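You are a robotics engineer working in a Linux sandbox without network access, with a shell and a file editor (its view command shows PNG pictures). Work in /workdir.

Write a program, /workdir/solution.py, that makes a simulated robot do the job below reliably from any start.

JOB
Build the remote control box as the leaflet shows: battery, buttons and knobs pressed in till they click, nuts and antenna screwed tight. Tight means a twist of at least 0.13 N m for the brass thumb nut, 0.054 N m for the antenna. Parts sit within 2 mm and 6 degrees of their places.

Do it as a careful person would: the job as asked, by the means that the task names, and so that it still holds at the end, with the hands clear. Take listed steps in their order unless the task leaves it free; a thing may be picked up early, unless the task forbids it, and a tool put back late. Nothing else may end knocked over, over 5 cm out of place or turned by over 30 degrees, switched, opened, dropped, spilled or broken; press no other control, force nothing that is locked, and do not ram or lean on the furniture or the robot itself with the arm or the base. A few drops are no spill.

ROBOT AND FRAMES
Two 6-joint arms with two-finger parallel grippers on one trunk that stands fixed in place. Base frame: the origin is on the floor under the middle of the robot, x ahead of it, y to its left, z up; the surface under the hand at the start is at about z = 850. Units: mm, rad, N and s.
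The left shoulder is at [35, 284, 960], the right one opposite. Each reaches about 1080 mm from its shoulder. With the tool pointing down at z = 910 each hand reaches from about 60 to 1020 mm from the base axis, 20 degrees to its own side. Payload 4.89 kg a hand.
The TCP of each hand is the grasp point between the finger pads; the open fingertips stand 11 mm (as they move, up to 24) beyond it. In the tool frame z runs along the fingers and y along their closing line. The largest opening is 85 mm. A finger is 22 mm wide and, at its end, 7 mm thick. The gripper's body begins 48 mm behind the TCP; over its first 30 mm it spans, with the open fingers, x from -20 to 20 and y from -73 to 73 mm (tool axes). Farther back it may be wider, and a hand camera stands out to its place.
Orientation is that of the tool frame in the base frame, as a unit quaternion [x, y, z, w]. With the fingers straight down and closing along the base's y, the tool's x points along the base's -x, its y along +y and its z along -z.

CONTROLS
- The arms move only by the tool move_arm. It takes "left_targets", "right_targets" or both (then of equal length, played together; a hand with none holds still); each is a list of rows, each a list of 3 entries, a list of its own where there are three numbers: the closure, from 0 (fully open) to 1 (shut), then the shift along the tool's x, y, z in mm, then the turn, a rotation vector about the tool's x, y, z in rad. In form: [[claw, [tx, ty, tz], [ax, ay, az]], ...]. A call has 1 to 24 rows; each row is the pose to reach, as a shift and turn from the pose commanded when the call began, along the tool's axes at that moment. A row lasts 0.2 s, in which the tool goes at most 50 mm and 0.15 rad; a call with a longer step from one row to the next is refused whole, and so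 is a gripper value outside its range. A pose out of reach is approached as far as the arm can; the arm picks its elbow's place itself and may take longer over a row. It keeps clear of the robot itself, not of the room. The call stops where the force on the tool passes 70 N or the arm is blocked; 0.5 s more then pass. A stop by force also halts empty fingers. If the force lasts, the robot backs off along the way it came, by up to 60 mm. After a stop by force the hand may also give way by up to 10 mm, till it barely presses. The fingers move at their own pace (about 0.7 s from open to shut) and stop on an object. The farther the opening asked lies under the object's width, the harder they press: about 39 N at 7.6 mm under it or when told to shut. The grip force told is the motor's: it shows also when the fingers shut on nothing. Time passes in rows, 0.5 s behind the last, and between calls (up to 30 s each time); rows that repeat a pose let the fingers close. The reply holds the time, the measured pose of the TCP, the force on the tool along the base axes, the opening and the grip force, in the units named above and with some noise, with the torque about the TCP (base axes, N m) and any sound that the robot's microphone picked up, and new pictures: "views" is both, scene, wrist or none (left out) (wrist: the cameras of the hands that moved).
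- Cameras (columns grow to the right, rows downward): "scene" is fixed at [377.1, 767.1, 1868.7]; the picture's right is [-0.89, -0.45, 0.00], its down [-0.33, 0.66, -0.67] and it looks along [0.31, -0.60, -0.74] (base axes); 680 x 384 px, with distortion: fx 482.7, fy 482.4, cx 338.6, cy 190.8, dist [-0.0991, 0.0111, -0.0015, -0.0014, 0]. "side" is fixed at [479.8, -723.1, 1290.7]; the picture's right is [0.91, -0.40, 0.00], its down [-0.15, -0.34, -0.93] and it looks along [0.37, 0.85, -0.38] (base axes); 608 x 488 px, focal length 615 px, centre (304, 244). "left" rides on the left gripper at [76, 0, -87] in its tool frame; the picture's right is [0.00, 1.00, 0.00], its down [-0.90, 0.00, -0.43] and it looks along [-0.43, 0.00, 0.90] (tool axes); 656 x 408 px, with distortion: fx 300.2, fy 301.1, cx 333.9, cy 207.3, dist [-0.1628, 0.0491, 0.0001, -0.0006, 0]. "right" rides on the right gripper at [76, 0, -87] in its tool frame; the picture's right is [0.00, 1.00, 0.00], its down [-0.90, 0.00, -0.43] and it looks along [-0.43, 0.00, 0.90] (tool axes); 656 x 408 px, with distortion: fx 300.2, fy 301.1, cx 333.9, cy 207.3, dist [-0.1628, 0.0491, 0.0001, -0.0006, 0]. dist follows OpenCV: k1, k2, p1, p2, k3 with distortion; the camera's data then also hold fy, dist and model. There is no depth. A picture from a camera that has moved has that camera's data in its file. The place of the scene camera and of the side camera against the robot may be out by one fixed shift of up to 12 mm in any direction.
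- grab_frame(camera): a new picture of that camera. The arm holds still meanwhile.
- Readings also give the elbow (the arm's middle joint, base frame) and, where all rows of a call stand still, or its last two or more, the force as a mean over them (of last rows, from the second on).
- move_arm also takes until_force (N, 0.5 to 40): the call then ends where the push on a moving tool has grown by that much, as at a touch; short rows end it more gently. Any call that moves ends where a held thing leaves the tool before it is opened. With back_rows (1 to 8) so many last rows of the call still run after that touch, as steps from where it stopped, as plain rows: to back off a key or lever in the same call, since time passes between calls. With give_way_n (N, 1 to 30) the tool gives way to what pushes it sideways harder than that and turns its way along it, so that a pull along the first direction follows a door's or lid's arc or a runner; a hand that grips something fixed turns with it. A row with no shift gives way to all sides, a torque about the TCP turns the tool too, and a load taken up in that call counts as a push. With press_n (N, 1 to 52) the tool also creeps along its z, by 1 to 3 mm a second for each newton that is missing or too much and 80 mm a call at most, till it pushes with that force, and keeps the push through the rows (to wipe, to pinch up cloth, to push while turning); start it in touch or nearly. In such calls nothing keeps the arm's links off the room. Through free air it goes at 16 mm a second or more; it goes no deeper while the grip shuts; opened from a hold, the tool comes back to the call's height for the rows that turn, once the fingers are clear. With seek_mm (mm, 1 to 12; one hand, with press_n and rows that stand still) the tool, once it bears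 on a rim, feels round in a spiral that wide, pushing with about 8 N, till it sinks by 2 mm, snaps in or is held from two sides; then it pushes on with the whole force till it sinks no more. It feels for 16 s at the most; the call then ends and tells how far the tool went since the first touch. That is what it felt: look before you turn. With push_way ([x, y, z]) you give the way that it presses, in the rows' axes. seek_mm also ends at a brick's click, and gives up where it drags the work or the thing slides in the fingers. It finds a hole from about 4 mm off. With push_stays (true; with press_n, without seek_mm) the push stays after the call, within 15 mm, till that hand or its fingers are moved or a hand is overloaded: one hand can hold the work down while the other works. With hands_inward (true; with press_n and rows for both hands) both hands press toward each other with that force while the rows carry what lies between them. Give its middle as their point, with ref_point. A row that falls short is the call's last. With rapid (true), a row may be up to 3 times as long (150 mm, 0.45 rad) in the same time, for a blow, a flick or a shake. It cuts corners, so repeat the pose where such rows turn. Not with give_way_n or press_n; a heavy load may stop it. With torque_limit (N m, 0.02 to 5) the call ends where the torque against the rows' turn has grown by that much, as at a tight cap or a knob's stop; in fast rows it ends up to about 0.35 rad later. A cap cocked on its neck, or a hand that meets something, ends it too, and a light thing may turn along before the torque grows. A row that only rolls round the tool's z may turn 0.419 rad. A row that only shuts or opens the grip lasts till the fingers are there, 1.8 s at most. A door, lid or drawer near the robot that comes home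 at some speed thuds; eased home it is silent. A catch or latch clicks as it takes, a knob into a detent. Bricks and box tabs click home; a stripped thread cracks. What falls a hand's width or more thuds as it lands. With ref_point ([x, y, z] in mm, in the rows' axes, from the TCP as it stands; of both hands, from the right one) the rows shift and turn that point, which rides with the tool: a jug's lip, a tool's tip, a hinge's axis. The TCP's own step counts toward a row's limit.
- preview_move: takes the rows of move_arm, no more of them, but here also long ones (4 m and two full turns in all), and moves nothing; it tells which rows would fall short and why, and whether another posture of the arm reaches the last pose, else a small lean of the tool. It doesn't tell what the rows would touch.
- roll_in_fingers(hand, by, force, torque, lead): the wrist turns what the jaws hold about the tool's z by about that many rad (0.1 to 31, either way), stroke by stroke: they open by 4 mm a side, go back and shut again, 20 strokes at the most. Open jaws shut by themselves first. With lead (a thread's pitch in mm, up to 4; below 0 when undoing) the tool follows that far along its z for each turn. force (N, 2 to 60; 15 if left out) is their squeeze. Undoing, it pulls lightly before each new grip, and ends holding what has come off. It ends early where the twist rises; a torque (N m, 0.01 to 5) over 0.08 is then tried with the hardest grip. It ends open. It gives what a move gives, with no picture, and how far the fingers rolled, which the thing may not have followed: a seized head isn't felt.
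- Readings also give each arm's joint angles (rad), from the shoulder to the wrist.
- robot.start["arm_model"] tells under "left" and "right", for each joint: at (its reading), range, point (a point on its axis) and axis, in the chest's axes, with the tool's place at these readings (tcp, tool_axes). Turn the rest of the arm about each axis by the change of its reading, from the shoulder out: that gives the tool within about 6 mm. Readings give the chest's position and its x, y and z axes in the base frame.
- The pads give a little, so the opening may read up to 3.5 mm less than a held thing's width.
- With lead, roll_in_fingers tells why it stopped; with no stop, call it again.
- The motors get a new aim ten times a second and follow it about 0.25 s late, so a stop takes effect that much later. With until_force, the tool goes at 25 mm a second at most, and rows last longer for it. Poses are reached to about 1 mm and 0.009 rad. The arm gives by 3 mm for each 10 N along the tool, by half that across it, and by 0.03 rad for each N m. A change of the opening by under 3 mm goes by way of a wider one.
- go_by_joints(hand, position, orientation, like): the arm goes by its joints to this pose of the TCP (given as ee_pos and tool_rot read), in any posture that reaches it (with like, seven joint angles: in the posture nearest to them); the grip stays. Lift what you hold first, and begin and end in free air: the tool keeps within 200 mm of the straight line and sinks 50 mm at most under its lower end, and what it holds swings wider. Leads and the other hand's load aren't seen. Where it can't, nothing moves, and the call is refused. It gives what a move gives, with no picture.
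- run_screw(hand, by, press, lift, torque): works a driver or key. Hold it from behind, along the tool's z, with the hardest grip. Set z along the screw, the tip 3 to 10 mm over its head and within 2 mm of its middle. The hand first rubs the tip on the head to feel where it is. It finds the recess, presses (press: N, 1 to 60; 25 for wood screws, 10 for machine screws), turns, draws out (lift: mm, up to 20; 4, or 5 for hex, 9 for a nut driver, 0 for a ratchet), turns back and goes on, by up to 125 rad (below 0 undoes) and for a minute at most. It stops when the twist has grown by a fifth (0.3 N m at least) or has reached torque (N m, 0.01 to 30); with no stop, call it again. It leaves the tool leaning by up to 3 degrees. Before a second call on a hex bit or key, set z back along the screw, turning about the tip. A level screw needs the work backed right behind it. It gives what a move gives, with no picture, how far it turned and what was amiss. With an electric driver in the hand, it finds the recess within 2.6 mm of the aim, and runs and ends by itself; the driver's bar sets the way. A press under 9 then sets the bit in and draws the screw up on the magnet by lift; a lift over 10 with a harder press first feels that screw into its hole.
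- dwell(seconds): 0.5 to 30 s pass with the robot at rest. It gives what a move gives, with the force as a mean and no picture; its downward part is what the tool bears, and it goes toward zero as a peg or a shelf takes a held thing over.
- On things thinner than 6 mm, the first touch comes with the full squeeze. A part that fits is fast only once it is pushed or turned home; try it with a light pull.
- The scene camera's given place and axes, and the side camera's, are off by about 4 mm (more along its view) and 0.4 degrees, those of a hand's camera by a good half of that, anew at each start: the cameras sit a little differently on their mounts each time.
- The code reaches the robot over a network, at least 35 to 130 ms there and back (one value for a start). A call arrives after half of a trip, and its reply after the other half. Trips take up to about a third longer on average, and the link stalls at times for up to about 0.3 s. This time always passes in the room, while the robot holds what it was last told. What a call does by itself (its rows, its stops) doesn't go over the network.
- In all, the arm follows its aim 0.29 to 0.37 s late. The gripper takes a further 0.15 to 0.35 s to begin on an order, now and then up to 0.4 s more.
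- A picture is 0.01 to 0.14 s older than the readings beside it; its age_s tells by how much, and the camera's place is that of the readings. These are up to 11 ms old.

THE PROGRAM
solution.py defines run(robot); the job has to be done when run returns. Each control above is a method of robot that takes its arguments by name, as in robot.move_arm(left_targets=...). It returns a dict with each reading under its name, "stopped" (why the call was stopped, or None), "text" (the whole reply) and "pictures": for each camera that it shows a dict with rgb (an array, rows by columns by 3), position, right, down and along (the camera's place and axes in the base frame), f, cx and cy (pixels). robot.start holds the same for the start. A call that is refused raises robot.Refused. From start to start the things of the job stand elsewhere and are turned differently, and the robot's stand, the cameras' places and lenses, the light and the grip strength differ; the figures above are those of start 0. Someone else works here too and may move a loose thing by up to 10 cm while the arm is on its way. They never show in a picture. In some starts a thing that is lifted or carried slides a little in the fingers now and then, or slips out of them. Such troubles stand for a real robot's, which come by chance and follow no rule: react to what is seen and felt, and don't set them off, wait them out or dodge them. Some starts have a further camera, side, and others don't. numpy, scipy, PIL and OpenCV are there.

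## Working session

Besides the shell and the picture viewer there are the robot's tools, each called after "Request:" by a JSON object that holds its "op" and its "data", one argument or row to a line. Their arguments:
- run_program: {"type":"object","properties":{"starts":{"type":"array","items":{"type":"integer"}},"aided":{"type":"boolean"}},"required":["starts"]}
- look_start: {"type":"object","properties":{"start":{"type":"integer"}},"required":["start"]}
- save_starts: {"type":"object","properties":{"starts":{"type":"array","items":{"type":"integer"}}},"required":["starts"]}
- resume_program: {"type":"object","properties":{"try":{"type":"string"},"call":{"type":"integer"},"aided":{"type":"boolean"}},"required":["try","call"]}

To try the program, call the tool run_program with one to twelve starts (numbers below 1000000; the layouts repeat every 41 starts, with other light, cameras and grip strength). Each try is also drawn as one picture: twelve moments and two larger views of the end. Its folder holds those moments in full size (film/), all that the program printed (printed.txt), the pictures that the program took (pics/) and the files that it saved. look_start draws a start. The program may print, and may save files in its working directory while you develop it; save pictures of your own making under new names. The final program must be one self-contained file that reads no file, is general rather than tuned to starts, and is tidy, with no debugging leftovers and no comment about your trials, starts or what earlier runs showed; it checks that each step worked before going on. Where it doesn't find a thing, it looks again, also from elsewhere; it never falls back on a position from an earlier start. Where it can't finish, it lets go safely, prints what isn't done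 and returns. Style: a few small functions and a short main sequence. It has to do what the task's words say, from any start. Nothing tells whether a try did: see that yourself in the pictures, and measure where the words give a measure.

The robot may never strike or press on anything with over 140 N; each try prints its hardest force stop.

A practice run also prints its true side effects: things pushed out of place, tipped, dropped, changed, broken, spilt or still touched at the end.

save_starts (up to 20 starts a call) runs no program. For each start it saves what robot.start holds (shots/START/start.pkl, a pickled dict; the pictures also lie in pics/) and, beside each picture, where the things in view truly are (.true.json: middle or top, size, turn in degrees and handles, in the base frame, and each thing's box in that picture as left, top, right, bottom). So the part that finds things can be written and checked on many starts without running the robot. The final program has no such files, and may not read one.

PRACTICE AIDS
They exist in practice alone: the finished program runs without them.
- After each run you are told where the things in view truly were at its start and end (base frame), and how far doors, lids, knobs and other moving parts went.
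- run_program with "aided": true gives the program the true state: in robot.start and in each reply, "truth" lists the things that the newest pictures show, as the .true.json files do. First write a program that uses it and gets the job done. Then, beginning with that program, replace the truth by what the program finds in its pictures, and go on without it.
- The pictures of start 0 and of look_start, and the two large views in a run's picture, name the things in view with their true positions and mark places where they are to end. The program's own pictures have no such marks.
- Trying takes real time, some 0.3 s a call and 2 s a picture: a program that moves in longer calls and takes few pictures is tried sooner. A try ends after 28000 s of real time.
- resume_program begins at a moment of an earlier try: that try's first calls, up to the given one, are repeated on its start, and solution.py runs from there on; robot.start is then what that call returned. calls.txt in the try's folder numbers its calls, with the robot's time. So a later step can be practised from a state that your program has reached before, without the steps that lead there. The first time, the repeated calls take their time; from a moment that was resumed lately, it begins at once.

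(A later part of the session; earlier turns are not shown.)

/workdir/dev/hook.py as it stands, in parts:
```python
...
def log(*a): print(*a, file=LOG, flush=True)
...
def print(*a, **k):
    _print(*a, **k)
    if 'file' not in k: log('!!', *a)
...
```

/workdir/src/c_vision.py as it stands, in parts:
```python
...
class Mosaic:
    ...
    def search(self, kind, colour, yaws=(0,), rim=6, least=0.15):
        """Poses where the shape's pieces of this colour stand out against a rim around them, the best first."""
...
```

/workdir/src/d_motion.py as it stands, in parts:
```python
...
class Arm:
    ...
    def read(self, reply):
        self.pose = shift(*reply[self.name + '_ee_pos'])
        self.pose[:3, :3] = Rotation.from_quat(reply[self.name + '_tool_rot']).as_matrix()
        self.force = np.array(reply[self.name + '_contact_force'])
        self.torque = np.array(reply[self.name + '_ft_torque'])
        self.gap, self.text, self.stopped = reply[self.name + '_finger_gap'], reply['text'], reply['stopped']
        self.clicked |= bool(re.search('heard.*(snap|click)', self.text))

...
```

```bash
cd /workdir && cat src/d_motion.py
```

```text
# ---------------------------------------------------------------- keeping clear

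def tip_length(opening):
    """How far the fingertips stand beyond the TCP."""
    return np.sqrt(57 ** 2 - (opening / 2 - 5) ** 2) - 32


def finger_points(opening):
    """Points on the outside of both fingers, in the tool frame."""
    points = []
    for back in np.arange(0, 49, 4):
        thickness = np.interp(back, [0, 5, 48], [7, 12.5, 30.5])
        outline = [(x, 1) for x in np.linspace(-11, 11, 7)] + list(grid([-11, 11], [0, 0.35, 0.7]))
        points += [(x, side * (opening / 2 + share * thickness), tip_length(opening) - back)
                   for x, share in outline for side in (-1, 1)]
    return np.array(points)


def body_points(opening):
    """Points on the gripper's body, its camera and the flange, in the tool frame."""
    half, level = opening / 2, tip_length(opening) - 50
    links = np.linspace([half + 33, level], [63 + opening / 8, -60 - opening / 3.3], 5)
    return np.vstack([grid(np.linspace(-20, 20, 4), np.linspace(-half - 20, half + 20, 7), [level]),
                      [(x, side * y, z) for y, z in links for x in (-14, 0, 14) for side in (-1, 1)],
                      grid([-20, 20], np.linspace(-40, 40, 7), [-48, -63, -78]),
                      grid(np.linspace(35, 102, 6), np.linspace(-25, 25, 4), [-72, -98, -125]),
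                      lathe((42, -85), (42, -115), (55, -145), (55, -190))])


class Room:
    """A height map of all that the hands must not touch."""
    CORNER = np.array([100, -900])
    MARGINS = [(1, 7), (3, 11), (8, 20)]

    def __init__(self):
        self.front = np.array([-1.0, 0, 0])
        self.furnish([])
        self.update([])

    def raise_to(self, heights, things):
        for thing, piece in [(thing, piece) for thing in things for piece in thing.pieces if piece.solid]:
            corners = apply(thing.pose, piece.corners) - [*self.CORNER, 0]
            low, high = np.clip([corners.min(0)[:2], corners.max(0)[:2] + 2], 0, heights.shape).astype(int)
            x, y = np.ogrid[low[0]:high[0], low[1]:high[1]]
            top, bottom = np.inf, -np.inf
            for a, b, c, d in np.unique(ConvexHull(corners).equations.round(5), axis=0):
                level = -(a * x + b * y + d) / (c or 1e-6)
                top, bottom = (np.minimum(top, level), bottom) if c >= 0 else (top, np.maximum(bottom, level))
            heights[x, y] = np.maximum(heights[x, y], np.where(top >= bottom, top, 0))
        return heights

    def furnish(self, things):
        self.fixed = self.raise_to(np.full((1400, 1800), TABLE, np.float32), things)

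    def update(self, things):
        heights, self.maps, grown = self.raise_to(self.fixed.copy(), things), {}, 0
        for margin in sorted(np.ravel(self.MARGINS)):
            heights = cv2.dilate(heights, disc(margin - grown))
            self.maps[margin], grown = heights, margin

    def above(self, points, margin):
        """Height of the points over all that stands within the margin."""
        cells = np.clip(np.rint(points[..., :2]).astype(int) - self.CORNER, 0, np.subtract(self.fixed.shape, 1))
        return points[..., 2] - self.maps[margin][cells[..., 0], cells[..., 1]]

    def headroom(self, arm, poses, opening):
        """For each pair of margins and each tool pose, how far the hand could sink before it came too near to something."""
        fingers = apply(poses, finger_points(opening))
        body = np.concatenate([apply(poses, body_points(opening)), arm.wrist_points(poses)], axis=-2)
        return np.array([np.minimum(self.above(fingers, near).min(-1) - 0.7, self.above(body, far).min(-1) - far)
                         for near, far in self.MARGINS])


# ---------------------------------------------------------------- the arms

CARRYING_HEIGHT = 43


class Arm:
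    """One arm with its gripper and camera. It keeps track of the commanded pose, called the aim, and of the part
    that it holds: its pose in the tool frame, its width between the fingers and where the tool took it."""

    def __init__(self, robot, name, room):
        self.robot, self.name, self.room = robot, name, room
        self.side = 1 if name == 'left' else -1
        self.base = np.add(robot.start['chest position'], robot.start['arm_model'][name]['point'][0])
        self.camera, self.clicked, self.parking = Camera(), False, shift(320, 600 * self.side, 1120) @ DOWN
        self.read(robot.start)
        self.aim, self.opening = self.pose, 85.0
        self.held = self.width = self.source = None

    def read(self, reply):
        self.pose = shift(*reply[self.name + '_ee_pos'])
        self.pose[:3, :3] = Rotation.from_quat(reply[self.name + '_tool_rot']).as_matrix()
        self.force = np.array(reply[self.name + '_contact_force'])
        self.torque = np.array(reply[self.name + '_ft_torque'])
        self.gap, self.text, self.stopped = reply[self.name + '_finger_gap'], reply['text'], reply['stopped']
        self.clicked |= bool(re.search('heard.*(snap|click)', self.text))

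    def wrist(self, place, along):
        """The wrist's centre, the axis of its middle joint and the normal of the arm's plane."""
        centre = place - 242 * along
        out = (centre - self.base)[..., :2]
        swing = np.arctan2(out[..., 1], out[..., 0]) + self.side * np.arcsin(134 / np.maximum(distance(out, 0), 134))
        normal = np.stack([-np.sin(swing), np.cos(swing), 0 * swing], -1)
        return centre, unit(np.cross(along, normal)), normal

    def wrist_points(self, poses):
        centre, axis, normal = self.wrist(place_of(poses), poses[..., :3, 2])
        joints = np.stack([centre, centre - 100 * axis, centre - 100 * axis + 134 * self.side * normal], -2)
        ball = lathe((30, -55), (65, -20))[::2]
        return (joints[..., None, :] + ball).reshape(*joints.shape[:-2], -1, 3)

    def stretch(self, place, along):
        """Distance from the shoulder to the forearm's end."""
        centre, axis, normal = self.wrist(place, along)
        return distance(centre - 100 * axis + 134 * self.side * normal, self.base)

    def roll(self, poses):
        """Angle of the last joint."""
        _, axis, _ = self.wrist(place_of(poses), poses[..., :3, 2])
        return np.degrees(np.arctan2((axis * poses[..., :3, 1]).sum(-1), -(axis * poses[..., :3, 0]).sum(-1)))

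    def reaches(self, poses):
        stretch = self.stretch(place_of(poses), poses[..., :3, 2])
        return (stretch < 803) & (stretch > 280) & (np.abs(self.roll(poses)) < 163)

    def posed(self, place, along, roll):
        """The tool pose with this direction and roll, drawn toward the shoulder until it is in reach."""
        while self.stretch(place, along) > 805:
            place = place - 2 * unit((place - self.base) * [1, 1, 0])
        _, axis, _ = self.wrist(place, along)
        x = -(turn(roll * along)[:3, :3] @ axis)
        pose = shift(*place)
        pose[:3, :3] = np.column_stack([x, np.cross(along, x), along])
        return pose

    def line(self, start, goal, step=42):
        """Poses along a straight line, with the last joint kept away from its stops."""
        ends = np.array([[*place_of(p), *p[:3, 2], self.roll(p)] for p in (start, goal)])
        count = max(1, int(np.ceil(distance(*ends[:, :3]) / step)))
        while True:
            path = [self.posed(v[:3], unit(v[3:6]), v[6]) for v in np.linspace(*ends, count + 1)[1:-1]] + [goal]
            steps = np.linalg.inv([start] + path[:-1]) @ path
            if distance(rotation_of(steps), 0).max() < 8.3 and distance(place_of(steps), 0).max() < 48:
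                return path
            count += 1

    def play(self, poses, **options):
        """Run through the poses, one a row. Returns whether the last was reached."""
        for first in range(0, len(poses), 24):
            chunk = np.array(poses[first:first + 24])
            steps = np.linalg.inv(self.aim) @ chunk
            rows, last = [], np.zeros(3)
            for move, angles in zip(place_of(steps), np.radians(rotation_of(steps))):
                last = angles - 2 * np.pi * unit(angles) if distance(angles, last) > np.pi else angles
                rows.append([1 - self.opening / 85, move.tolist(), last.tolist()])
            self.read(self.robot.move_arm(**{self.name + '_targets': rows}, **options))
            way, self.aim = place_of(chunk[-1]) - place_of(self.aim), chunk[-1]
            if 'left the tool' in self.text:
                self.aim, self.held = self.pose, None
                raise Trouble(f'a part slipped out of the {self.name} hand')
            if 'press_n' in options or re.search('measured one|out of reach', self.text):
                self.aim = self.pose
                return False
            if self.stopped:
                self.aim = shift(*way * ((place_of(self.pose) - place_of(self.aim)) @ way) / (way @ way + 1e-9)) @ self.aim
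                return False
        return True

    def move(self, *poses):
        """Move through free air along straight lines. The arm scatters about its aim, so a small miss counts for little."""
        path = [p for start, goal in zip([self.aim, *poses], poses) for p in self.line(start, goal)]
        if not self.play(path):
            raise Trouble(f'the {self.name} arm was stopped: {self.stopped or "out of reach"}')
        error = np.linalg.inv(self.aim) @ self.pose
        error = np.append(place_of(error), rotation_of(error))
        self.aim = self.aim @ nudge(error if np.abs(error / [4, 4, 4, 1, 1, 1]).max() > 1 else 0.12 * error)

    def feel(self, goal, force, step=1.5):
        """Move in short rows until the goal or a touch of this force. Returns whether the goal was reached."""
        return self.play(self.line(self.aim, goal, step), until_force=force)

    def grip(self, opening):
        self.opening = float(np.clip(opening, 0, 85))
        self.play([self.aim])

    def lifted(self, pose, height):
        place = place_of(pose) + UP * max(0, height - pose[2, 3])
        return self.posed(place, pose[:3, 2], self.roll(pose))

    def backed(self, pose, rise):
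        """The pose drawn upward without moving along the closing line."""
        way = UP - pose[:3, 1] * pose[2, 1]
        return self.lifted(shift(*way * rise / way[2]) @ pose, 0)

    def headroom(self, path):
        """For each pose how far the hand could sink and still be well clear, with what it holds."""
        path, opening = np.array(path), max(self.opening, self.gap)
        points, level = finger_points(opening)[:26], TABLE
        if self.held:
            corners = self.held.at(np.eye(4)).corners
            box = grid(*[np.linspace(low, high, 2 + int((high - low) / 15)) for low, high in zip(corners.min(0), corners.max(0))])
            points, level = np.vstack([points, apply(self.held.pose, box)]), TABLE + CARRYING_HEIGHT
        points = apply(path, points)
        return np.min([self.room.above(points, 11).min(-1) - 10, points[..., 2].min(-1) - level,
                       self.room.headroom(self, path, opening)[-1]], axis=0)

    def way(self, corners):
        """A path by these corners that rises over what is in the way, and how far it rises at each pose."""
        path = [corners[0]] + [p for a, b in zip(corners, corners[1:]) for p in self.line(a, b, 20)]
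        needed, rows = ndimage.maximum_filter1d(np.maximum(-self.headroom(path), 0), 3), np.arange(len(path))
        rises = (needed - 15 * np.abs(rows[:, None] - rows)).max(1)
        return [self.lifted(pose, pose[2, 3] + rise) if rise else pose for pose, rise in zip(path, rises)], rises

    def travel(self, goal):
        """Go to the goal on a short and low way that is well clear of everything, slowly if a part is held."""
        best, least, climbing = None, np.inf, np.inf
        for detours in sorted(grid(*[range(0, 211, 70)] * 2).tolist(), key=sum):
            if sum(detours) > 10 * climbing:
                break
            corners = [self.lifted(shift(*detour * self.room.front) @ pose, 0) for detour, pose in zip(detours, (self.aim, goal)) if detour]
            path, rises = self.way([self.aim, *corners, goal])
            if len(path) + rises.sum() / 30 < least and rises.max() < 250 and self.headroom(path).min() > -3:
                best, least, climbing = path, len(path) + rises.sum() / 30, rises.sum() / 30
        if best is None:
            raise Trouble('no clear way')
        stops = [self.aim, *best[:-1:1 if self.held else 2], best[-1], goal]
        self.move(*[pose for before, pose in zip(stops, stops[1:]) if np.abs(pose - before).max() > 0.01 or pose is goal])

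    def heading(self, point):
        return np.degrees(np.arctan2(*(point - self.base)[1::-1]))

    def viewpoint(self, point, standoff, roll):
        """A pose that points the tool at the point, as steeply as the arm can."""
        for lean, aside, more in sorted(grid(range(0, 61, 5), [0, -40, 40], range(0, 200, 25)).tolist(),
                                        key=lambda way: way[0] + abs(way[1]) / 4 + way[2] / 2):
            facing = spin(self.heading(point) + aside) @ pitch(-lean) @ spin(roll - aside) @ DOWN
            pose = shift(*point) @ facing @ shift(z=-standoff - more)
            if self.reaches(pose) and self.headroom([pose])[0] > 0:
                return pose
        raise Trouble('no place to look from')

    def look(self):
        return View(self.robot.grab_frame(camera=self.name)['pictures'][self.name], self)

    def look_at(self, point, standoff, rolls):
        views = []
        for roll in sorted(rolls, key=lambda roll: abs(roll + self.roll(self.aim))):
            self.travel(self.viewpoint(point, standoff, roll))
            views.append(self.look())
        return views

    def is_parked(self):
        return distance(place_of(self.pose), place_of(self.parking)) < 20

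    def park(self):
        if not self.is_parked():
            self.travel(self.parking)
```

```bash
cd /workdir && cat src/e_bench.py; cat dev/hook.py; cat build.py; cat dev/ed.py
```

```text
# ---------------------------------------------------------------- finding the things

# How a part may lie: how it is tipped, how far its pose may then be off along and about the room's axes,
# and how much better than a standing part it has to explain the pictures.
LEVEL, PERCHED, LYING, LEANING = [6, 6, 0, 0, 0, 20], [6, 6, 8, 0, 0, 20], [6, 6, 0.5, 2, 2, 20], [6, 6, 6, 20, 20, 20]
ROUND_POSTURES = [[(tip(0), LEVEL, 0), (tip(180), LEVEL, 0.03)], [(tip(0), PERCHED, 0.08)], [(tip(87), LYING, 0.04)],
                  [(tip(35), LEANING, 0.15)]]
BATTERY_POSTURES = [[(tip(0), LEVEL, 0)], [(tip(0), PERCHED, 0.08)], [(tip(90), LYING, 0.04), (pitch(90), LYING, 0.04)],
                    [(tip(angle), LEANING, 0.15) for angle in (25, -25, 90)]]
# What gives a part away from above: a shape, its colour, the width of the rim around it and the least contrast.
SIGNS = [('red button', 'red', 6, 0.12), ('green button', 'green', 6, 0.2), ('blue button', 'blue', 6, 0.2),
         ('yellow button', 'yellow', 6, 0.3), ('nut', 'yellow', 6, 0.08), ('knob', 'light', 2, 0.25), ('knob', 'dark', 6, 0.7)]
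SMALL_PARTS = ['battery', 'nut', 'antenna', 'knob', *[colour + ' button' for colour in RINGS]]
BELIEVABLE = 0.33
# Spots to look at, in the box's axes: where the parts are laid out, and all around.
PARTS_SIDE = [(200, -30), (380, -30), (350, 160)]
ALL_AROUND = [[(0, 20), *PARTS_SIDE], [(300, -220), (100, -200)], [(-100, -200), (-200, -10)]]


class Bench:
    """The arms, and what is known of the things before them. The box is the case with the parts it has got."""

    def __init__(self, robot):
        self.robot, self.room = robot, Room()
        self.left, self.right = Arm(robot, 'left', self.room), Arm(robot, 'right', self.room)
        self.box, self.fixtures, self.loose, self.seats, self.disturbed = None, [], [], [], False

    def furnish(self, pose, leaflets):
        self.box, self.room.front = Thing('case', pose), -pose[:3, 1]
        self.fixtures = [Thing('board', pose), Thing('furniture', pose), *[Thing('leaflet', leaflet) for leaflet in leaflets]]
        self.room.furnish(self.fixtures)
        self.refresh()

    def refresh(self, without=None):
        self.room.update([self.box, *[thing for thing in self.loose if thing is not without]])

    def use(self, arm):
        """Have the other arm out of the way."""
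        (self.right if arm is self.left else self.left).park()
        return arm

    def local(self, points):
        return (points - self.box.point()) @ self.box.pose[:3, :3]

    def nearer_arm(self, point):
        return self.use(self.left if self.local(point)[0] < -100 else self.right)

    def is_at_box(self, point):
        return (np.abs(self.local(point)[:2]) < (100, 63)).all()

    def floor(self, points):
        """The height of what a part would rest on."""
        x, y, _ = np.moveaxis(np.abs(self.local(points)), -1, 0)
        in_box = CASE_FLOOR if self.box.kind == 'case' else PANEL_FACE
        return TABLE + np.select([(x < 95) & (y < 58), (x < 312) & (y < 92)], [in_box, BOARD_TOP], 0)

    def rested(self, kind, turned, place):
        """A part turned this way and resting at this place."""
        part = Thing(kind, shift(*place - Thing(kind, turned).middle) @ turned)
        return part.at(raised(part.pose, self.floor(place) - part.corners[:, 2].min()))


def is_round(kind):
    return kind not in ('battery', 'panel')


def is_standing(part):
    return part.pose[2, 2] > 0.9999


def colour_of(kind):
    return SHAPES[kind][0].colour


def best_of(things, views):
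    return max(things, key=lambda thing: support(thing, views))


def find_board(bench):
    """Find the board roughly, in the first pictures or else in new ones with the hands turned."""
    pictures = list(bench.robot.start['pictures'].values())
    for roll in (60, -120, 0):
        mosaic = Mosaic([View(picture) for picture in pictures], shift(720, 0, TABLE + BOARD_TOP), (700, 700), 6)
        boards = mosaic.search('board', 'greenish', range(-177, 0, 3), rim=18)
        if boards:
            return raised(boards[0], -BOARD_TOP)
        for arm in (bench.left, bench.right):
            arm.move(arm.aim @ spin(roll))
        pictures += [bench.robot.grab_frame(camera=name)['pictures'][name] for name in ('scene', 'left', 'right')]
    raise Trouble('the board is not to be seen')


def spot_box(bench, views):
    """The box where the views show it: by the circuit board in the open case, later by the panel."""
    kind, colour, height = ('case', 'green', 14) if bench.box.kind == 'case' else ('panel', 'navy', PANEL_FACE)
    guesses = Mosaic(views, raised(bench.box.pose, height), (260, 130), 2).search(kind, colour)
    poses = [bench.box.pose] + [raised(pose, -height) for pose in guesses[:3]]
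    return best_of([fit(bench.box.at(pose), views, [8, 8, 0, 0, 0, 4], (16, 12, 8, 5, 3)) for pose in poses], views)


def measure_box(bench, arm, rolls):
    """Measure the box and tune the hand's camera on it. Returns the views, or none if the box does not look right."""
    views, camera = bench.use(arm).look_at(bench.box.point(0, 0, 30), 130, rolls), copy.copy(arm.camera)
    box = fit(spot_box(bench, views), views, [3, 3, 0, 0, 0, 1.5], (12, 8, 5, 3, 2, 2), calibrate=True)
    if support(box, views) < BELIEVABLE:
        arm.camera = camera
        return []
    bench.box = box
    bench.refresh()
    return views


def find_things(bench):
    """Find the case, the panel, the leaflet and the small parts."""
    board = find_board(bench)
    bench.furnish(board, [board @ shift(x) @ LEAFLET for x in (-120, 120)])
    for along in (0, -100, 100):
        views = bench.use(bench.left).look_at(bench.box.point(along, 0, 30), 200, [0])
        case = spot_box(bench, views)
        if support(case, views) > 0.25:
            break
    bench.furnish(case.pose, [case.pose @ shift(x) @ LEAFLET for x in (-80, 50)])
    for arm in (bench.left, bench.right):
        near_views = measure_box(bench, arm, (-80, 0, 80))
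        if not near_views:
            raise Trouble('the case is not to be seen')
        views += near_views
        find_leaflet(bench, views)
        if arm is bench.left:
            find_panel(bench, [(-210, -20)])
    survey(bench, PARTS_SIDE, 0)


def find_leaflet(bench, views):
    """Narrow down where the leaflet stands by the dark picture on it."""
    guesses = Mosaic(views, bench.box.pose @ LEAFLET @ shift(110, 40), (170, 80), 2).search('leaflet', 'dark')
    leaflets = [fit(Thing('leaflet', pose), views, [4, 4, 3, 1, 0, 0]) for pose in guesses[:3]]
    if leaflets and support(best_of(leaflets, views), views) > 0.55:
        bench.furnish(bench.box.pose, [best_of(leaflets, views).pose])


def find_panel(bench, spots):
    """Look for the loose panel at these spots of the bench, one after the other."""
    for spot in spots:
        point = bench.box.point(*spot, 26)
        views = bench.nearer_arm(point).look_at(point, 190, [0])
        for height in (26, PANEL_FACE):
            mosaic = Mosaic(views, bench.box.pose @ shift(*spot, height), (260, 240), 3, hidden=bench.fixtures)
            guesses = [pose @ spin(flip) for pose in mosaic.search('panel', 'navy', range(0, 180, 6), rim=9)[:2] for flip in (0, 180)]
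            panels = [fit(Thing('panel', pose), views, [10, 10, 8, 10, 10, 8], (16, 16, 12, 12, 8, 8, 5, 3)) for pose in guesses]
            if panels and support(best_of(panels, views), views) > BELIEVABLE:
                bench.loose = [thing for thing in bench.loose if thing.kind != 'panel'] + [best_of(panels, views)]
                return bench.refresh()


def print_on(battery, views):
    """How clearly the views show print on the battery's upper face; below zero where it is blank."""
    face, clearness = apply(battery.pose, grid(np.arange(-6, 21, 0.5), np.arange(-10, 10, 0.5), [17.2])), 0
    for view in views:
        facing, pixels = unit(place_of(view.pose) - battery.middle) @ battery.pose[:3, 2], view.project(face).reshape(54, 40, 2)
        if facing > 0.15 and view.sees(pixels).all():
            strokes = cv2.morphologyEx(strength('light', view.sample(pixels)), cv2.MORPH_BLACKHAT, disc(6))
            clearness += facing * (np.percentile(strokes, 95) - 0.13)
    return clearness


def recognise(bench, colour, place, views, enough):
    """The part of this colour, in the posture that explains the views best, with its score.
    Unlikely postures are tried only while no score is high enough."""
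    uneven, found = bench.is_at_box(place) or np.ptp(bench.floor(place + lathe((18, 0)))) > 3, []

    def try_out(guess, freedom, handicap):
        part = fit(guess, views, freedom, frame=shift(*guess.middle))
        capless = part.kind == 'knob' and part.pose[2, 2] < -0.9
        found.append((support(part, views) - (min(handicap, 0.05) if uneven else handicap) - 0.07 * capless, part))

    for stage in range(len(ROUND_POSTURES)):
        for kind in [kind for kind in SMALL_PARTS if colour_of(kind) == colour]:
            for tipped, freedom, handicap in (ROUND_POSTURES if is_round(kind) else BATTERY_POSTURES)[stage]:
                for yaw in [0] if is_round(kind) and tilt_of(tipped) < 1 else range(0, 360, 30):
                    try_out(bench.rested(kind, spin(yaw) @ tipped, place), freedom, handicap)
        if max(score for score, _ in found) > enough:
            break
    else:
        for _, part in sorted(found, key=lambda pair: -pair[0])[:3]:
            try_out(part, LEANING, 0.15)
    score, part = max(found, key=lambda pair: pair[0])
    if part.kind == 'battery':
        part = max(part, part.at(part.pose @ shift(z=17.2) @ tip(180)), key=lambda battery: print_on(battery, views))
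    return score, part


def scan(bench, views, centre, sides, wanted, only=False):
    """Bring the list of loose parts up to date in an area around the centre, for all colours or only for that of the
    wanted kind. On the box nothing but the wanted kind counts."""
    area = shift(*centre[:2], TABLE) @ shift(*-bench.box.point()) @ bench.box.pose
    hidden = [bench.box, *bench.fixtures, *[thing for thing in bench.loose if thing.kind == 'panel']]
    mosaic = Mosaic(views, area, np.add(sides, 20), 1, lambda points: bench.floor(points) + 15, hidden)
    sought, found = wanted and colour_of(wanted), []

    def is_looked_over(colour, point):
        inside = (np.abs(bench.local(point) - bench.local(centre))[:2] < sides).all()
        return inside and (colour == sought or not (only or bench.is_at_box(point)))

    def is_open_ground(point):
        x, y, _ = bench.local(point)
        taken = [seat[:2] for seat in bench.seats[2:]] + [bench.local(part.middle)[:2] for part in found]
        return -330 < x < 486 and y > -335 and all(distance((x, y), spot) > 15 for spot in taken)

    for sign, shade, rim, least in SIGNS:
        colour = colour_of(sign)
        places = [place_of(pose) for pose in mosaic.search(sign, shade, rim=rim, least=least)]
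        for place in [place for place in places if is_looked_over(colour, place)][:10]:
            if is_open_ground(place):
                score, part = recognise(bench, colour, place, views, 0.55 if colour == sought else 0.42)
                if bench.is_at_box(place):
                    found += [part] * bool(score > BELIEVABLE and part.kind == wanted)
                else:
                    found += [part] * bool(score > (0.2 if 'button' in part.kind else BELIEVABLE))

    def is_kept(thing):
        seen = is_looked_over(colour_of(thing.kind), thing.middle) and any(view.sees(view.project([thing.middle]))[0] for view in views)
        return thing.kind == 'panel' or not (seen or any(distance(thing.middle, part.middle) < 15 for part in found))

    bench.loose = list(filter(is_kept, bench.loose)) + found
    bench.refresh()


def survey(bench, spots, roll, wanted=None):
    """Look over the bench from above these spots, for all small parts or for the wanted kind."""
    points = [bench.box.point(*spot, 10) for spot in spots]
    views = [view for point in points for view in bench.nearer_arm(point).look_at(point, 200, [roll])]
    low, high = np.min(spots, 0) - 135, np.max(spots, 0) + 135
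    scan(bench, views, bench.box.point(*(low + high) / 2), (high - low) / 2, wanted, only=bool(wanted))


def look_closely(bench, guess):
    """Measure a part from near by. Returns it with the views, or None if it is not there."""
    arm = bench.nearer_arm(guess.middle)
    if guess.kind == 'panel':
        views = arm.look_at(guess.middle, 120, (-45, 45))
        panel = fit(guess, views, [5, 5, 5, 5, 5, 5], (12, 8, 5, 3, 2, 2))
        bench.loose.remove(guess)
        bench.loose += [panel] * (support(panel, views) > BELIEVABLE)
    else:
        views = arm.look_at(guess.middle, 90, (-50, 50) if is_standing(guess) and not bench.disturbed else (-110, 0, 110))
        bench.loose.remove(guess)
        scan(bench, views, guess.middle, (70, 70), guess.kind)
    near = [thing for thing in bench.loose if thing.kind == guess.kind and distance(thing.middle, guess.middle) < 20]
    return near and (near[0], views)


def locate(bench, kind):
    """Find a loose part of this kind and look at it closely. Returns it with the views."""
    rounds = [(spots, roll) for roll in (0, 80, -80) for spots in ALL_AROUND]
    for _ in range(20):
        known = [thing for thing in bench.loose if thing.kind == kind]
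        if known:
            seen = look_closely(bench, min(known, key=lambda thing: distance(thing.point(), bench.box.point()) + 500 * (not is_standing(thing))))
            if seen:
                return seen
        elif not rounds:
            break
        elif kind == 'panel':
            find_panel(bench, [(-120, -10), *rounds.pop(0)[0]])
        else:
            survey(bench, *rounds.pop(0), kind)
    raise Trouble(f'no {kind} is to be seen')


# ================================================================ development hook
import pickle, time, traceback, base64, zlib
np.set_printoptions(precision=2, suppress=True, linewidth=220)
LOG = open('log.txt', 'w')
class Dev: calls = FIRST_CALL; clock = 0.0; depth = 0; truth = {}; bench = None; views = []; states = {}
class Budget(BaseException): pass
def log(*a): print(*a, file=LOG, flush=True)
_print = print
def print(*a, **k):
    _print(*a, **k)
    if 'file' not in k: log('!!', *a)
def extra(r):
    t = ' | '.join(l for l in r['text'].split('\n') if l and not l.startswith(('left_', 'right_', 'chest', 'clock', 'left joints', 'right joints', 'truth')))
    return re.sub("the force on the tool changed by as much as was asked.*?got", 'TOUCH', t).replace('; the commanded pose is now the measured one', '')[:260]
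class Spy:
    def __init__(s, robot): s.r = robot; s.start = robot.start; s.Refused = robot.Refused
    def move_arm(s, **k):
        if Dev.clock > BUDGET: raise Budget
        Dev.calls += 1; r = s.r.move_arm(**k); Dev.clock = r['clock']
        n = 'left' if 'left_targets' in k else 'right'; rows = k[n + '_targets']; p = np.array(r[n + '_ee_pos']); b = Dev.bench
        R = Rotation.from_quat(r[n + '_tool_rot']).as_matrix()
        log(f"   #{Dev.calls} t{r['clock']:.0f} {n[0]} {len(rows)}r c{rows[-1][0]:.2f}", {a: v for a, v in k.items() if 'targets' not in a and a != 'push_way'} or '',
            'p', (b.local(p) + [0, 0, 850] if b and b.box else p).round(1), f'tilt {np.degrees(np.arccos(min(1, -R[2, 2]))):.1f} yaw {np.degrees(np.arctan2(R[1, 1], R[0, 1])):.0f}',
            'f', np.array(r[n + '_contact_force']), 'tz', r[n + '_ft_torque'][2], 'gap', r[n + '_finger_gap'], r[n + '_finger_force'], extra(r))
        return r
    def grab_frame(s, **k):
        Dev.calls += 1; r = s.r.grab_frame(**k); Dev.truth = [t for t in r.get('truth') or [] if 'centre' in t]
        return r
def kind_of(name):
    return {'brass thumb nut': 'nut', 'encoder knob': 'knob', 'nine-volt battery': 'battery', 'front panel': 'panel', 'antenna': 'antenna', 'control case': 'case'}.get(name, name.replace(' push', '') if 'push button' in name else None)
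def told(t):
    c = t.at(np.eye(4)).corners; mid = t.point(*(c.min(0) + c.max(0)) / 2); out = f'{t.kind} {Dev.bench.local(t.point()).round(1)} tilt {tilt_of(t.pose):.0f}'
    same = [u for u in Dev.truth if kind_of(u['name']) == t.kind]
    if same:
        u = min(same, key=lambda u: distance(u['centre'], mid)); out += f" (err {(mid - u['centre']).round(1)} true tilt {u.get('tilt')})"
    return out
_look = Arm.look
def look(arm):
    v = _look(arm); b = Dev.bench
    Dev.views.append(dict(call=Dev.calls, arm=arm.name, tool=arm.pose.copy(), gap=arm.gap, offset=arm.camera.offset.copy(), truth=Dev.truth, box=b.box.pose.copy(), seats=len(b.seats),
                          held=arm.held and (arm.held.kind, arm.held.pose.copy()), loose=[(t.kind, t.pose.copy()) for t in b.loose]))
    log(f'   #{Dev.calls} look {arm.name}'); return v
Arm.look = look
def snapshot(b):
    return dict(box=b.box.pose, seats=list(b.seats), fixtures=[(t.kind, t.pose) for t in b.fixtures], loose=[(t.kind, t.pose) for t in b.loose],
                arms={a.name: dict(offset=a.camera.offset, information=a.camera.information, aim=a.aim, opening=a.opening) for a in (b.left, b.right)})
def restore(b, st):
    b.furnish(st['box'], ()); b.fixtures = [Thing(*t) for t in st['fixtures']]; b.room.furnish(b.fixtures); b.loose = [Thing(*t) for t in st['loose']]
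    for (kind, seat), _ in zip(STEPS, st['seats']):
        b.box = (Thing('closed case', b.box.pose) if kind == 'panel' else b.box).joined(kind, seat); b.seats.append(seat)
    for a in (b.left, b.right):
        d = st['arms'][a.name]; a.camera.offset, a.camera.information, a.aim, a.opening = d['offset'], d['information'], d['aim'], d['opening']
    b.refresh(); del STEPS[:len(b.seats)]
def dump(): pickle.dump(dict(views=Dev.views, states=Dev.states), open('dev.pkl', 'wb'))
def traced(name, after=None):
    f = globals()[name]
    def g(*a, **k):
        t, c = time.process_time(), Dev.clock
        if name == 'install':
            Dev.states[Dev.calls] = snapshot(a[0]); dump()
            if len(a[0].seats) >= STOP_AFTER: raise Budget
        log(f'> {name} #{Dev.calls} t{c:.0f}', *[x for x in a if isinstance(x, (str, tuple)) and not isinstance(x, Plan)])
        r = f(*a, **k)
        log(f'< {name} +{Dev.clock - c:.0f}s cpu {time.process_time() - t:.1f}', after(r, *a) if after else '')
        return r
    globals()[name] = g
_support = support
def support(thing, views):
    r = _support(thing, views)
    if sys._getframe(1).f_code.co_name in ('line_up', 'pick', 'check_panel', 'measure_box', 'look_closely', 'find_leaflet', 'is_seated', 'sight', 'find_things'):
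        log('     support', sys._getframe(1).f_code.co_name, told(thing), round(r, 2))
    return r
import sys
for n in ('find_things', 'measure_box', 'install', 'pick', 'insert', 'press_home', 'start_thread', 'tighten', 'drag_out', 'put_down', 'check_panel', 'recover'):
    if n in globals(): traced(n)
for n in ('survey', 'find_panel'): traced(n, lambda r, b, *a: '; '.join(told(t) for t in b.loose))
traced('look_closely', lambda r, b, g: r and told(r[0]) + f' up {r[0].pose[2, 2]:.2f}' + (f' print {print_on(r[0], r[1]):.2f}' if r[0].kind == 'battery' else ''))
traced('next_move', lambda r, *a: r[0].arm and f'{r[0].arm.name} cost {r[0].cost:.0f} direct {r[1]} tilt {tilt_of(r[0].pick):.0f}/{tilt_of(r[0].put):.0f} opening {r[0].opening}')
traced('line_up', lambda r, b, arm, seat: f'move {(place_of(r) - place_of(arm.aim)).round(2)} box {b.box.point().round(2)} held at {place_of(arm.held.pose).round(1)}')
_init = Bench.__init__
def init(b, robot):
    _init(b, robot); Dev.bench = b
    if STATE: restore(b, pickle.loads(zlib.decompress(base64.b64decode(STATE))))
Bench.__init__ = init
if STATE: find_things = lambda bench: None
_persist = persist
def persist(bench, action, *a):
    n = [0]
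    def limited(bench, *a):
        n[0] += 1
        if SKIP and n[0] > 3 and action is install:
            log('!! GIVING UP', a); bench.seats.append(a[1]); return
        try: action(bench, *a)
        except (Trouble, bench.robot.Refused): raise
        except Exception: log('!! CRASH', traceback.format_exc()); raise Trouble('crash')
    return _persist(bench, limited, *a)
_run = run
def run(robot):
    try: _run(Spy(robot))
    except Budget: log('budget reached')
    except Exception: log(traceback.format_exc()); _print(traceback.format_exc()[-600:])
    finally: dump(); _print('clock', Dev.clock, 'cpu', round(time.process_time()))
"""build.py final | build.py dev [stop_after] [budget] [try call]"""
import sys,glob,pickle,zlib,base64
src=''.join(open(f).read() for f in sorted(glob.glob('/workdir/src/*.py')))
if sys.argv[1]=='dev':
    a=sys.argv[2:]; stop=int(a[0]) if a else 99; budget=float(a[1]) if len(a)>1 else 2500; state,call=None,0
    if len(a)>2:
        call=int(a[3]); st=pickle.load(open(f'/workdir/runs/{a[2]}/dev.pkl','rb'))['states'][call]; state=base64.b64encode(zlib.compress(pickle.dumps(st))).decode()
    src+=f'\nSTOP_AFTER, BUDGET, FIRST_CALL, STATE, SKIP = {stop}, {budget}, {call}, {state!r}, {"NOSKIP" not in __import__("os").environ}\n'+open('/workdir/dev/hook.py').read()
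open('/workdir/solution.py','w').write(src); print(len(src.split('\n')),'lines')
def sub(p,*pairs):
    p='/workdir/'+p; s=open(p).read()
    for a,b in pairs:
        assert s.count(a)==1,(p,a,s.count(a)); s=s.replace(a,b)
    open(p,'w').write(s)
def func(p,name,new):
    import re
    p='/workdir/'+p; s=open(p).read(); m=re.search(r'^def '+name+r'\(.*?(?=^\n\n|\Z)',s,re.S|re.M); assert m,name
    open(p,'w').write(s[:m.start()]+new.strip('\n')+'\n'+s[m.end():])
```

```bash
cd /workdir && cat dev/lg.py; grep -n '!!\|^> install' runs/020_start46/log.txt | cut -c1-150 | tail -22; grep -n '!!\|^> install' runs/020_start20/log.txt | cut -c1-150
```

```text
"""lg.py run from_call to_call [width]: compact log"""
import sys,re
run=sys.argv[1]; a,b=int(sys.argv[2]),int(sys.argv[3]); w=int(sys.argv[4]) if len(sys.argv)>4 else 170; c=0
for l in open(f'/workdir/runs/{run}/log.txt'):
    m=re.search(r'#(\d+)',l)
    if m: c=int(m.group(1))
    if a<=c<=b and ' look ' not in l:
        l=re.sub(r'\s+',' ',l.strip()).replace('[ ','[').replace("{'until_force': ",'uf').replace('}','').replace('stopped in row ','row').replace(' (left hand)','').replace(' (right hand)','').replace('support ','~').replace(' true tilt ',' tt').replace('tilt ','T').replace('yaw ','Y').replace('gap ','g')
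        print(l[:w])
41:> install #25 t59 battery (40, -7.8, 12)
77:> install #44 t129 panel (0, 0, 58)
126:> install #72 t182 nut (82, 43, 58)
190:> install #115 t309 nut (-82, 43, 58)
328:> install #212 t553 yellow button (-26, 6, 38)
368:> install #235 t611 blue button (-26, -32, 38)
407:> install #257 t654 green button (-62, 6, 38)
446:> install #279 t708 red button (-62, -32, 38)
485:> install #301 t758 knob (51, 6, 61)
521:> install #320 t799 knob (30, -32, 61)
563:!! trouble: the knob did not click home
568:> install #349 t861 knob (30, -32, 61)
686:!! trouble: the knob did not click home
691:> install #429 t1086 knob (30, -32, 61)
727:!! trouble: the fingers met something on the way to the knob
732:!! GIVING UP ('knob', (30, -32, 61))
733:> install #455 t1176 knob (72, -32, 61)
786:!! trouble: the knob did not click home
791:> install #492 t1269 knob (72, -32, 61)
905:!! trouble: no knob is to be seen
910:> install #578 t1646 knob (72, -32, 61)
40:> install #24 t59 battery (40, -7.8, 12)
60:!! trouble: a part slipped out of the right hand
65:> install #38 t120 battery (40, -7.8, 12)
104:!! trouble: the fingers did not get the battery
109:> install #67 t197 battery (40, -7.8, 12)
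163:!! trouble: the battery did not click home
168:!! GIVING UP ('battery', (40, -7.8, 12))
169:> install #105 t309 panel (0, 0, 58)
217:> install #132 t358 nut (82, 43, 58)
272:> install #170 t473 nut (-82, 43, 58)
356:> install #233 t656 yellow button (-26, 6, 38)
378:!! trouble: a part slipped out of the left hand
383:> install #249 t700 yellow button (-26, 6, 38)
480:> install #313 t852 blue button (-26, -32, 38)
521:> install #337 t902 green button (-62, 6, 38)
562:> install #361 t964 red button (-62, -32, 38)
604:> install #386 t1027 knob (51, 6, 61)
646:!! trouble: the knob did not click home
651:> install #415 t1096 knob (51, 6, 61)
712:!! trouble: the knob did not click home
717:> install #456 t1190 knob (51, 6, 61)
775:> install #490 t1273 knob (30, -32, 61)
808:!! trouble: what looked like a knob is fast on the box
813:> install #515 t1362 knob (30, -32, 61)
855:!! trouble: what looked like a knob is fast on the box
860:> install #546 t1453 knob (30, -32, 61)
902:!! trouble: what looked like a knob is fast on the box
907:!! GIVING UP ('knob', (30, -32, 61))
908:> install #577 t1545 knob (72, -32, 61)
964:> install #611 t1635 antenna (36, 43, 60)
1067:!! the box is built
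```

```bash
cd /workdir && python3 - <<'E'
import re,glob
# all knob inserts in 019/020: sequence of (z, force, events)
for f in sorted(glob.glob('runs/020_start*/log.txt')):
    L=open(f).read().split('\n'); kind=None; on=False; out=[]
    for l in L:
        if l.startswith('> install'): kind=l.split()[4]
        if l.startswith('> insert') and kind=='knob': on=True; out=[]; z0=None
        if on:
            m=re.search(r"#(\d+) t\d+ . (\d+)r c([\d.]+) (\{.*\})? ?p \[(.*?)\].* f \[(.*?)\] tz \S+ gap \S+ \S+ (.*)",l)
            if m:
                p=[float(x) for x in m[5].split()]; fz=[float(x) for x in m[6].split()]
                if z0 is None: z0=p
                tag='S' if 'seek' in (m[4] or '') else 'F' if 'until' in (m[4] or '') else 'm'
                out.append(f"{tag}{p[2]-z0[2]+14.5:.1f}" + (f"[{np.hypot(p[0]-z0[0],p[1]-z0[1]):.1f}]" if 0 else '') + ('T' if 'TOUCH' in m[7] else '') + ('C' if re.search('click|snap',m[7]) else ''))
            if l.startswith('< insert') or l.startswith('!!'): on=False; print(f[9:17],' '.join(out))
E
```

```text
start14/ m14.5 F7.6 F0.0C m0.1 m21.8
start14/ m14.5 F6.5 F0.0C m0.0 m22.7
start20/ m14.5 F7.2 F5.9T m5.0 m29.6
start20/ m14.5 F14.5T m19.5 m16.3 F14.0T S8.8 F7.7T m7.6 m25.1
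start20/ m14.5 F13.1T S9.8 m14.6 m14.5 F9.5 F9.4T m9.0 m30.0
start20/ m14.5 F9.2 F-0.8C m-0.7 m18.8
start21/ m14.5 F5.9 F-0.9C m-0.9 m21.5
start21/ m14.5 F6.6 F0.2C m0.2 m20.0
start21/ m14.5 F10.2 F-1.8 m-1.5 m20.4
start27/ m14.5 F6.5 F-0.4C m-0.4 m20.3
start27/ m14.5 F6.5 F-0.3C m-0.3 m20.7
start27/ m14.5 F8.6 F-5.0C m-5.0 m16.4
start4/l m14.5 F8.6 F-0.6C m-0.6 m21.1
start4/l m14.5 F7.6 F0.1C m0.0 m19.7
start4/l m14.5 F10.1 F-0.1 m-0.3 m22.4
start42/ m14.5 F5.9 F-0.6C m-0.6 m21.7
start42/ m14.5 F6.8 F-0.2C m-0.2 m20.9
start42/ m14.5 F9.1 F-2.0 m-1.8 m19.9
start46/ m14.5 F8.3 F1.1C m1.1 m21.4
start46/ m14.5 F9.3 F9.4T m9.3 m29.7
start46/ m14.5 F14.2T m20.0 m17.3 F13.6 F4.4 m4.4 m20.2
start46/ m14.5 F9.2 F9.2T m8.9 m28.2
start48/ m14.5 F6.2 F-0.9C m-0.9 m21.0
start48/ m14.5 F6.8 F-0.8C m-0.7 m21.7
start48/ m14.5 F10.6T S0.2C F0.1 m0.1 m21.9
start51/ m14.5 F5.9 F-0.7C m-0.7 m21.5
start51/ m14.5 F8.0 F-0.7C m-0.6 m22.6
start51/ m14.5 F10.6 F8.7T m8.8 m30.7
start52/ m14.5 F6.7 F-0.7C m-0.7 m21.1
start52/ m14.5 F5.7 F-0.2C m-0.2 m20.2
start52/ m14.5 F7.2 F0.2C m0.2 m21.0
start58/ m14.5 F6.4 F-0.8C m-0.8 m20.6
start58/ m14.5 F5.9 F-0.6C m-0.5 m21.1
start58/ m14.5 F6.0 F-0.4C m-0.3 m21.0
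start60/ m14.5 F8.4 F5.6T m5.9 m25.7
start60/ m14.5 F10.0 F9.8T m9.0 m28.3
start60/ m14.5 F10.1 F1.7 m0.8 m23.3
```

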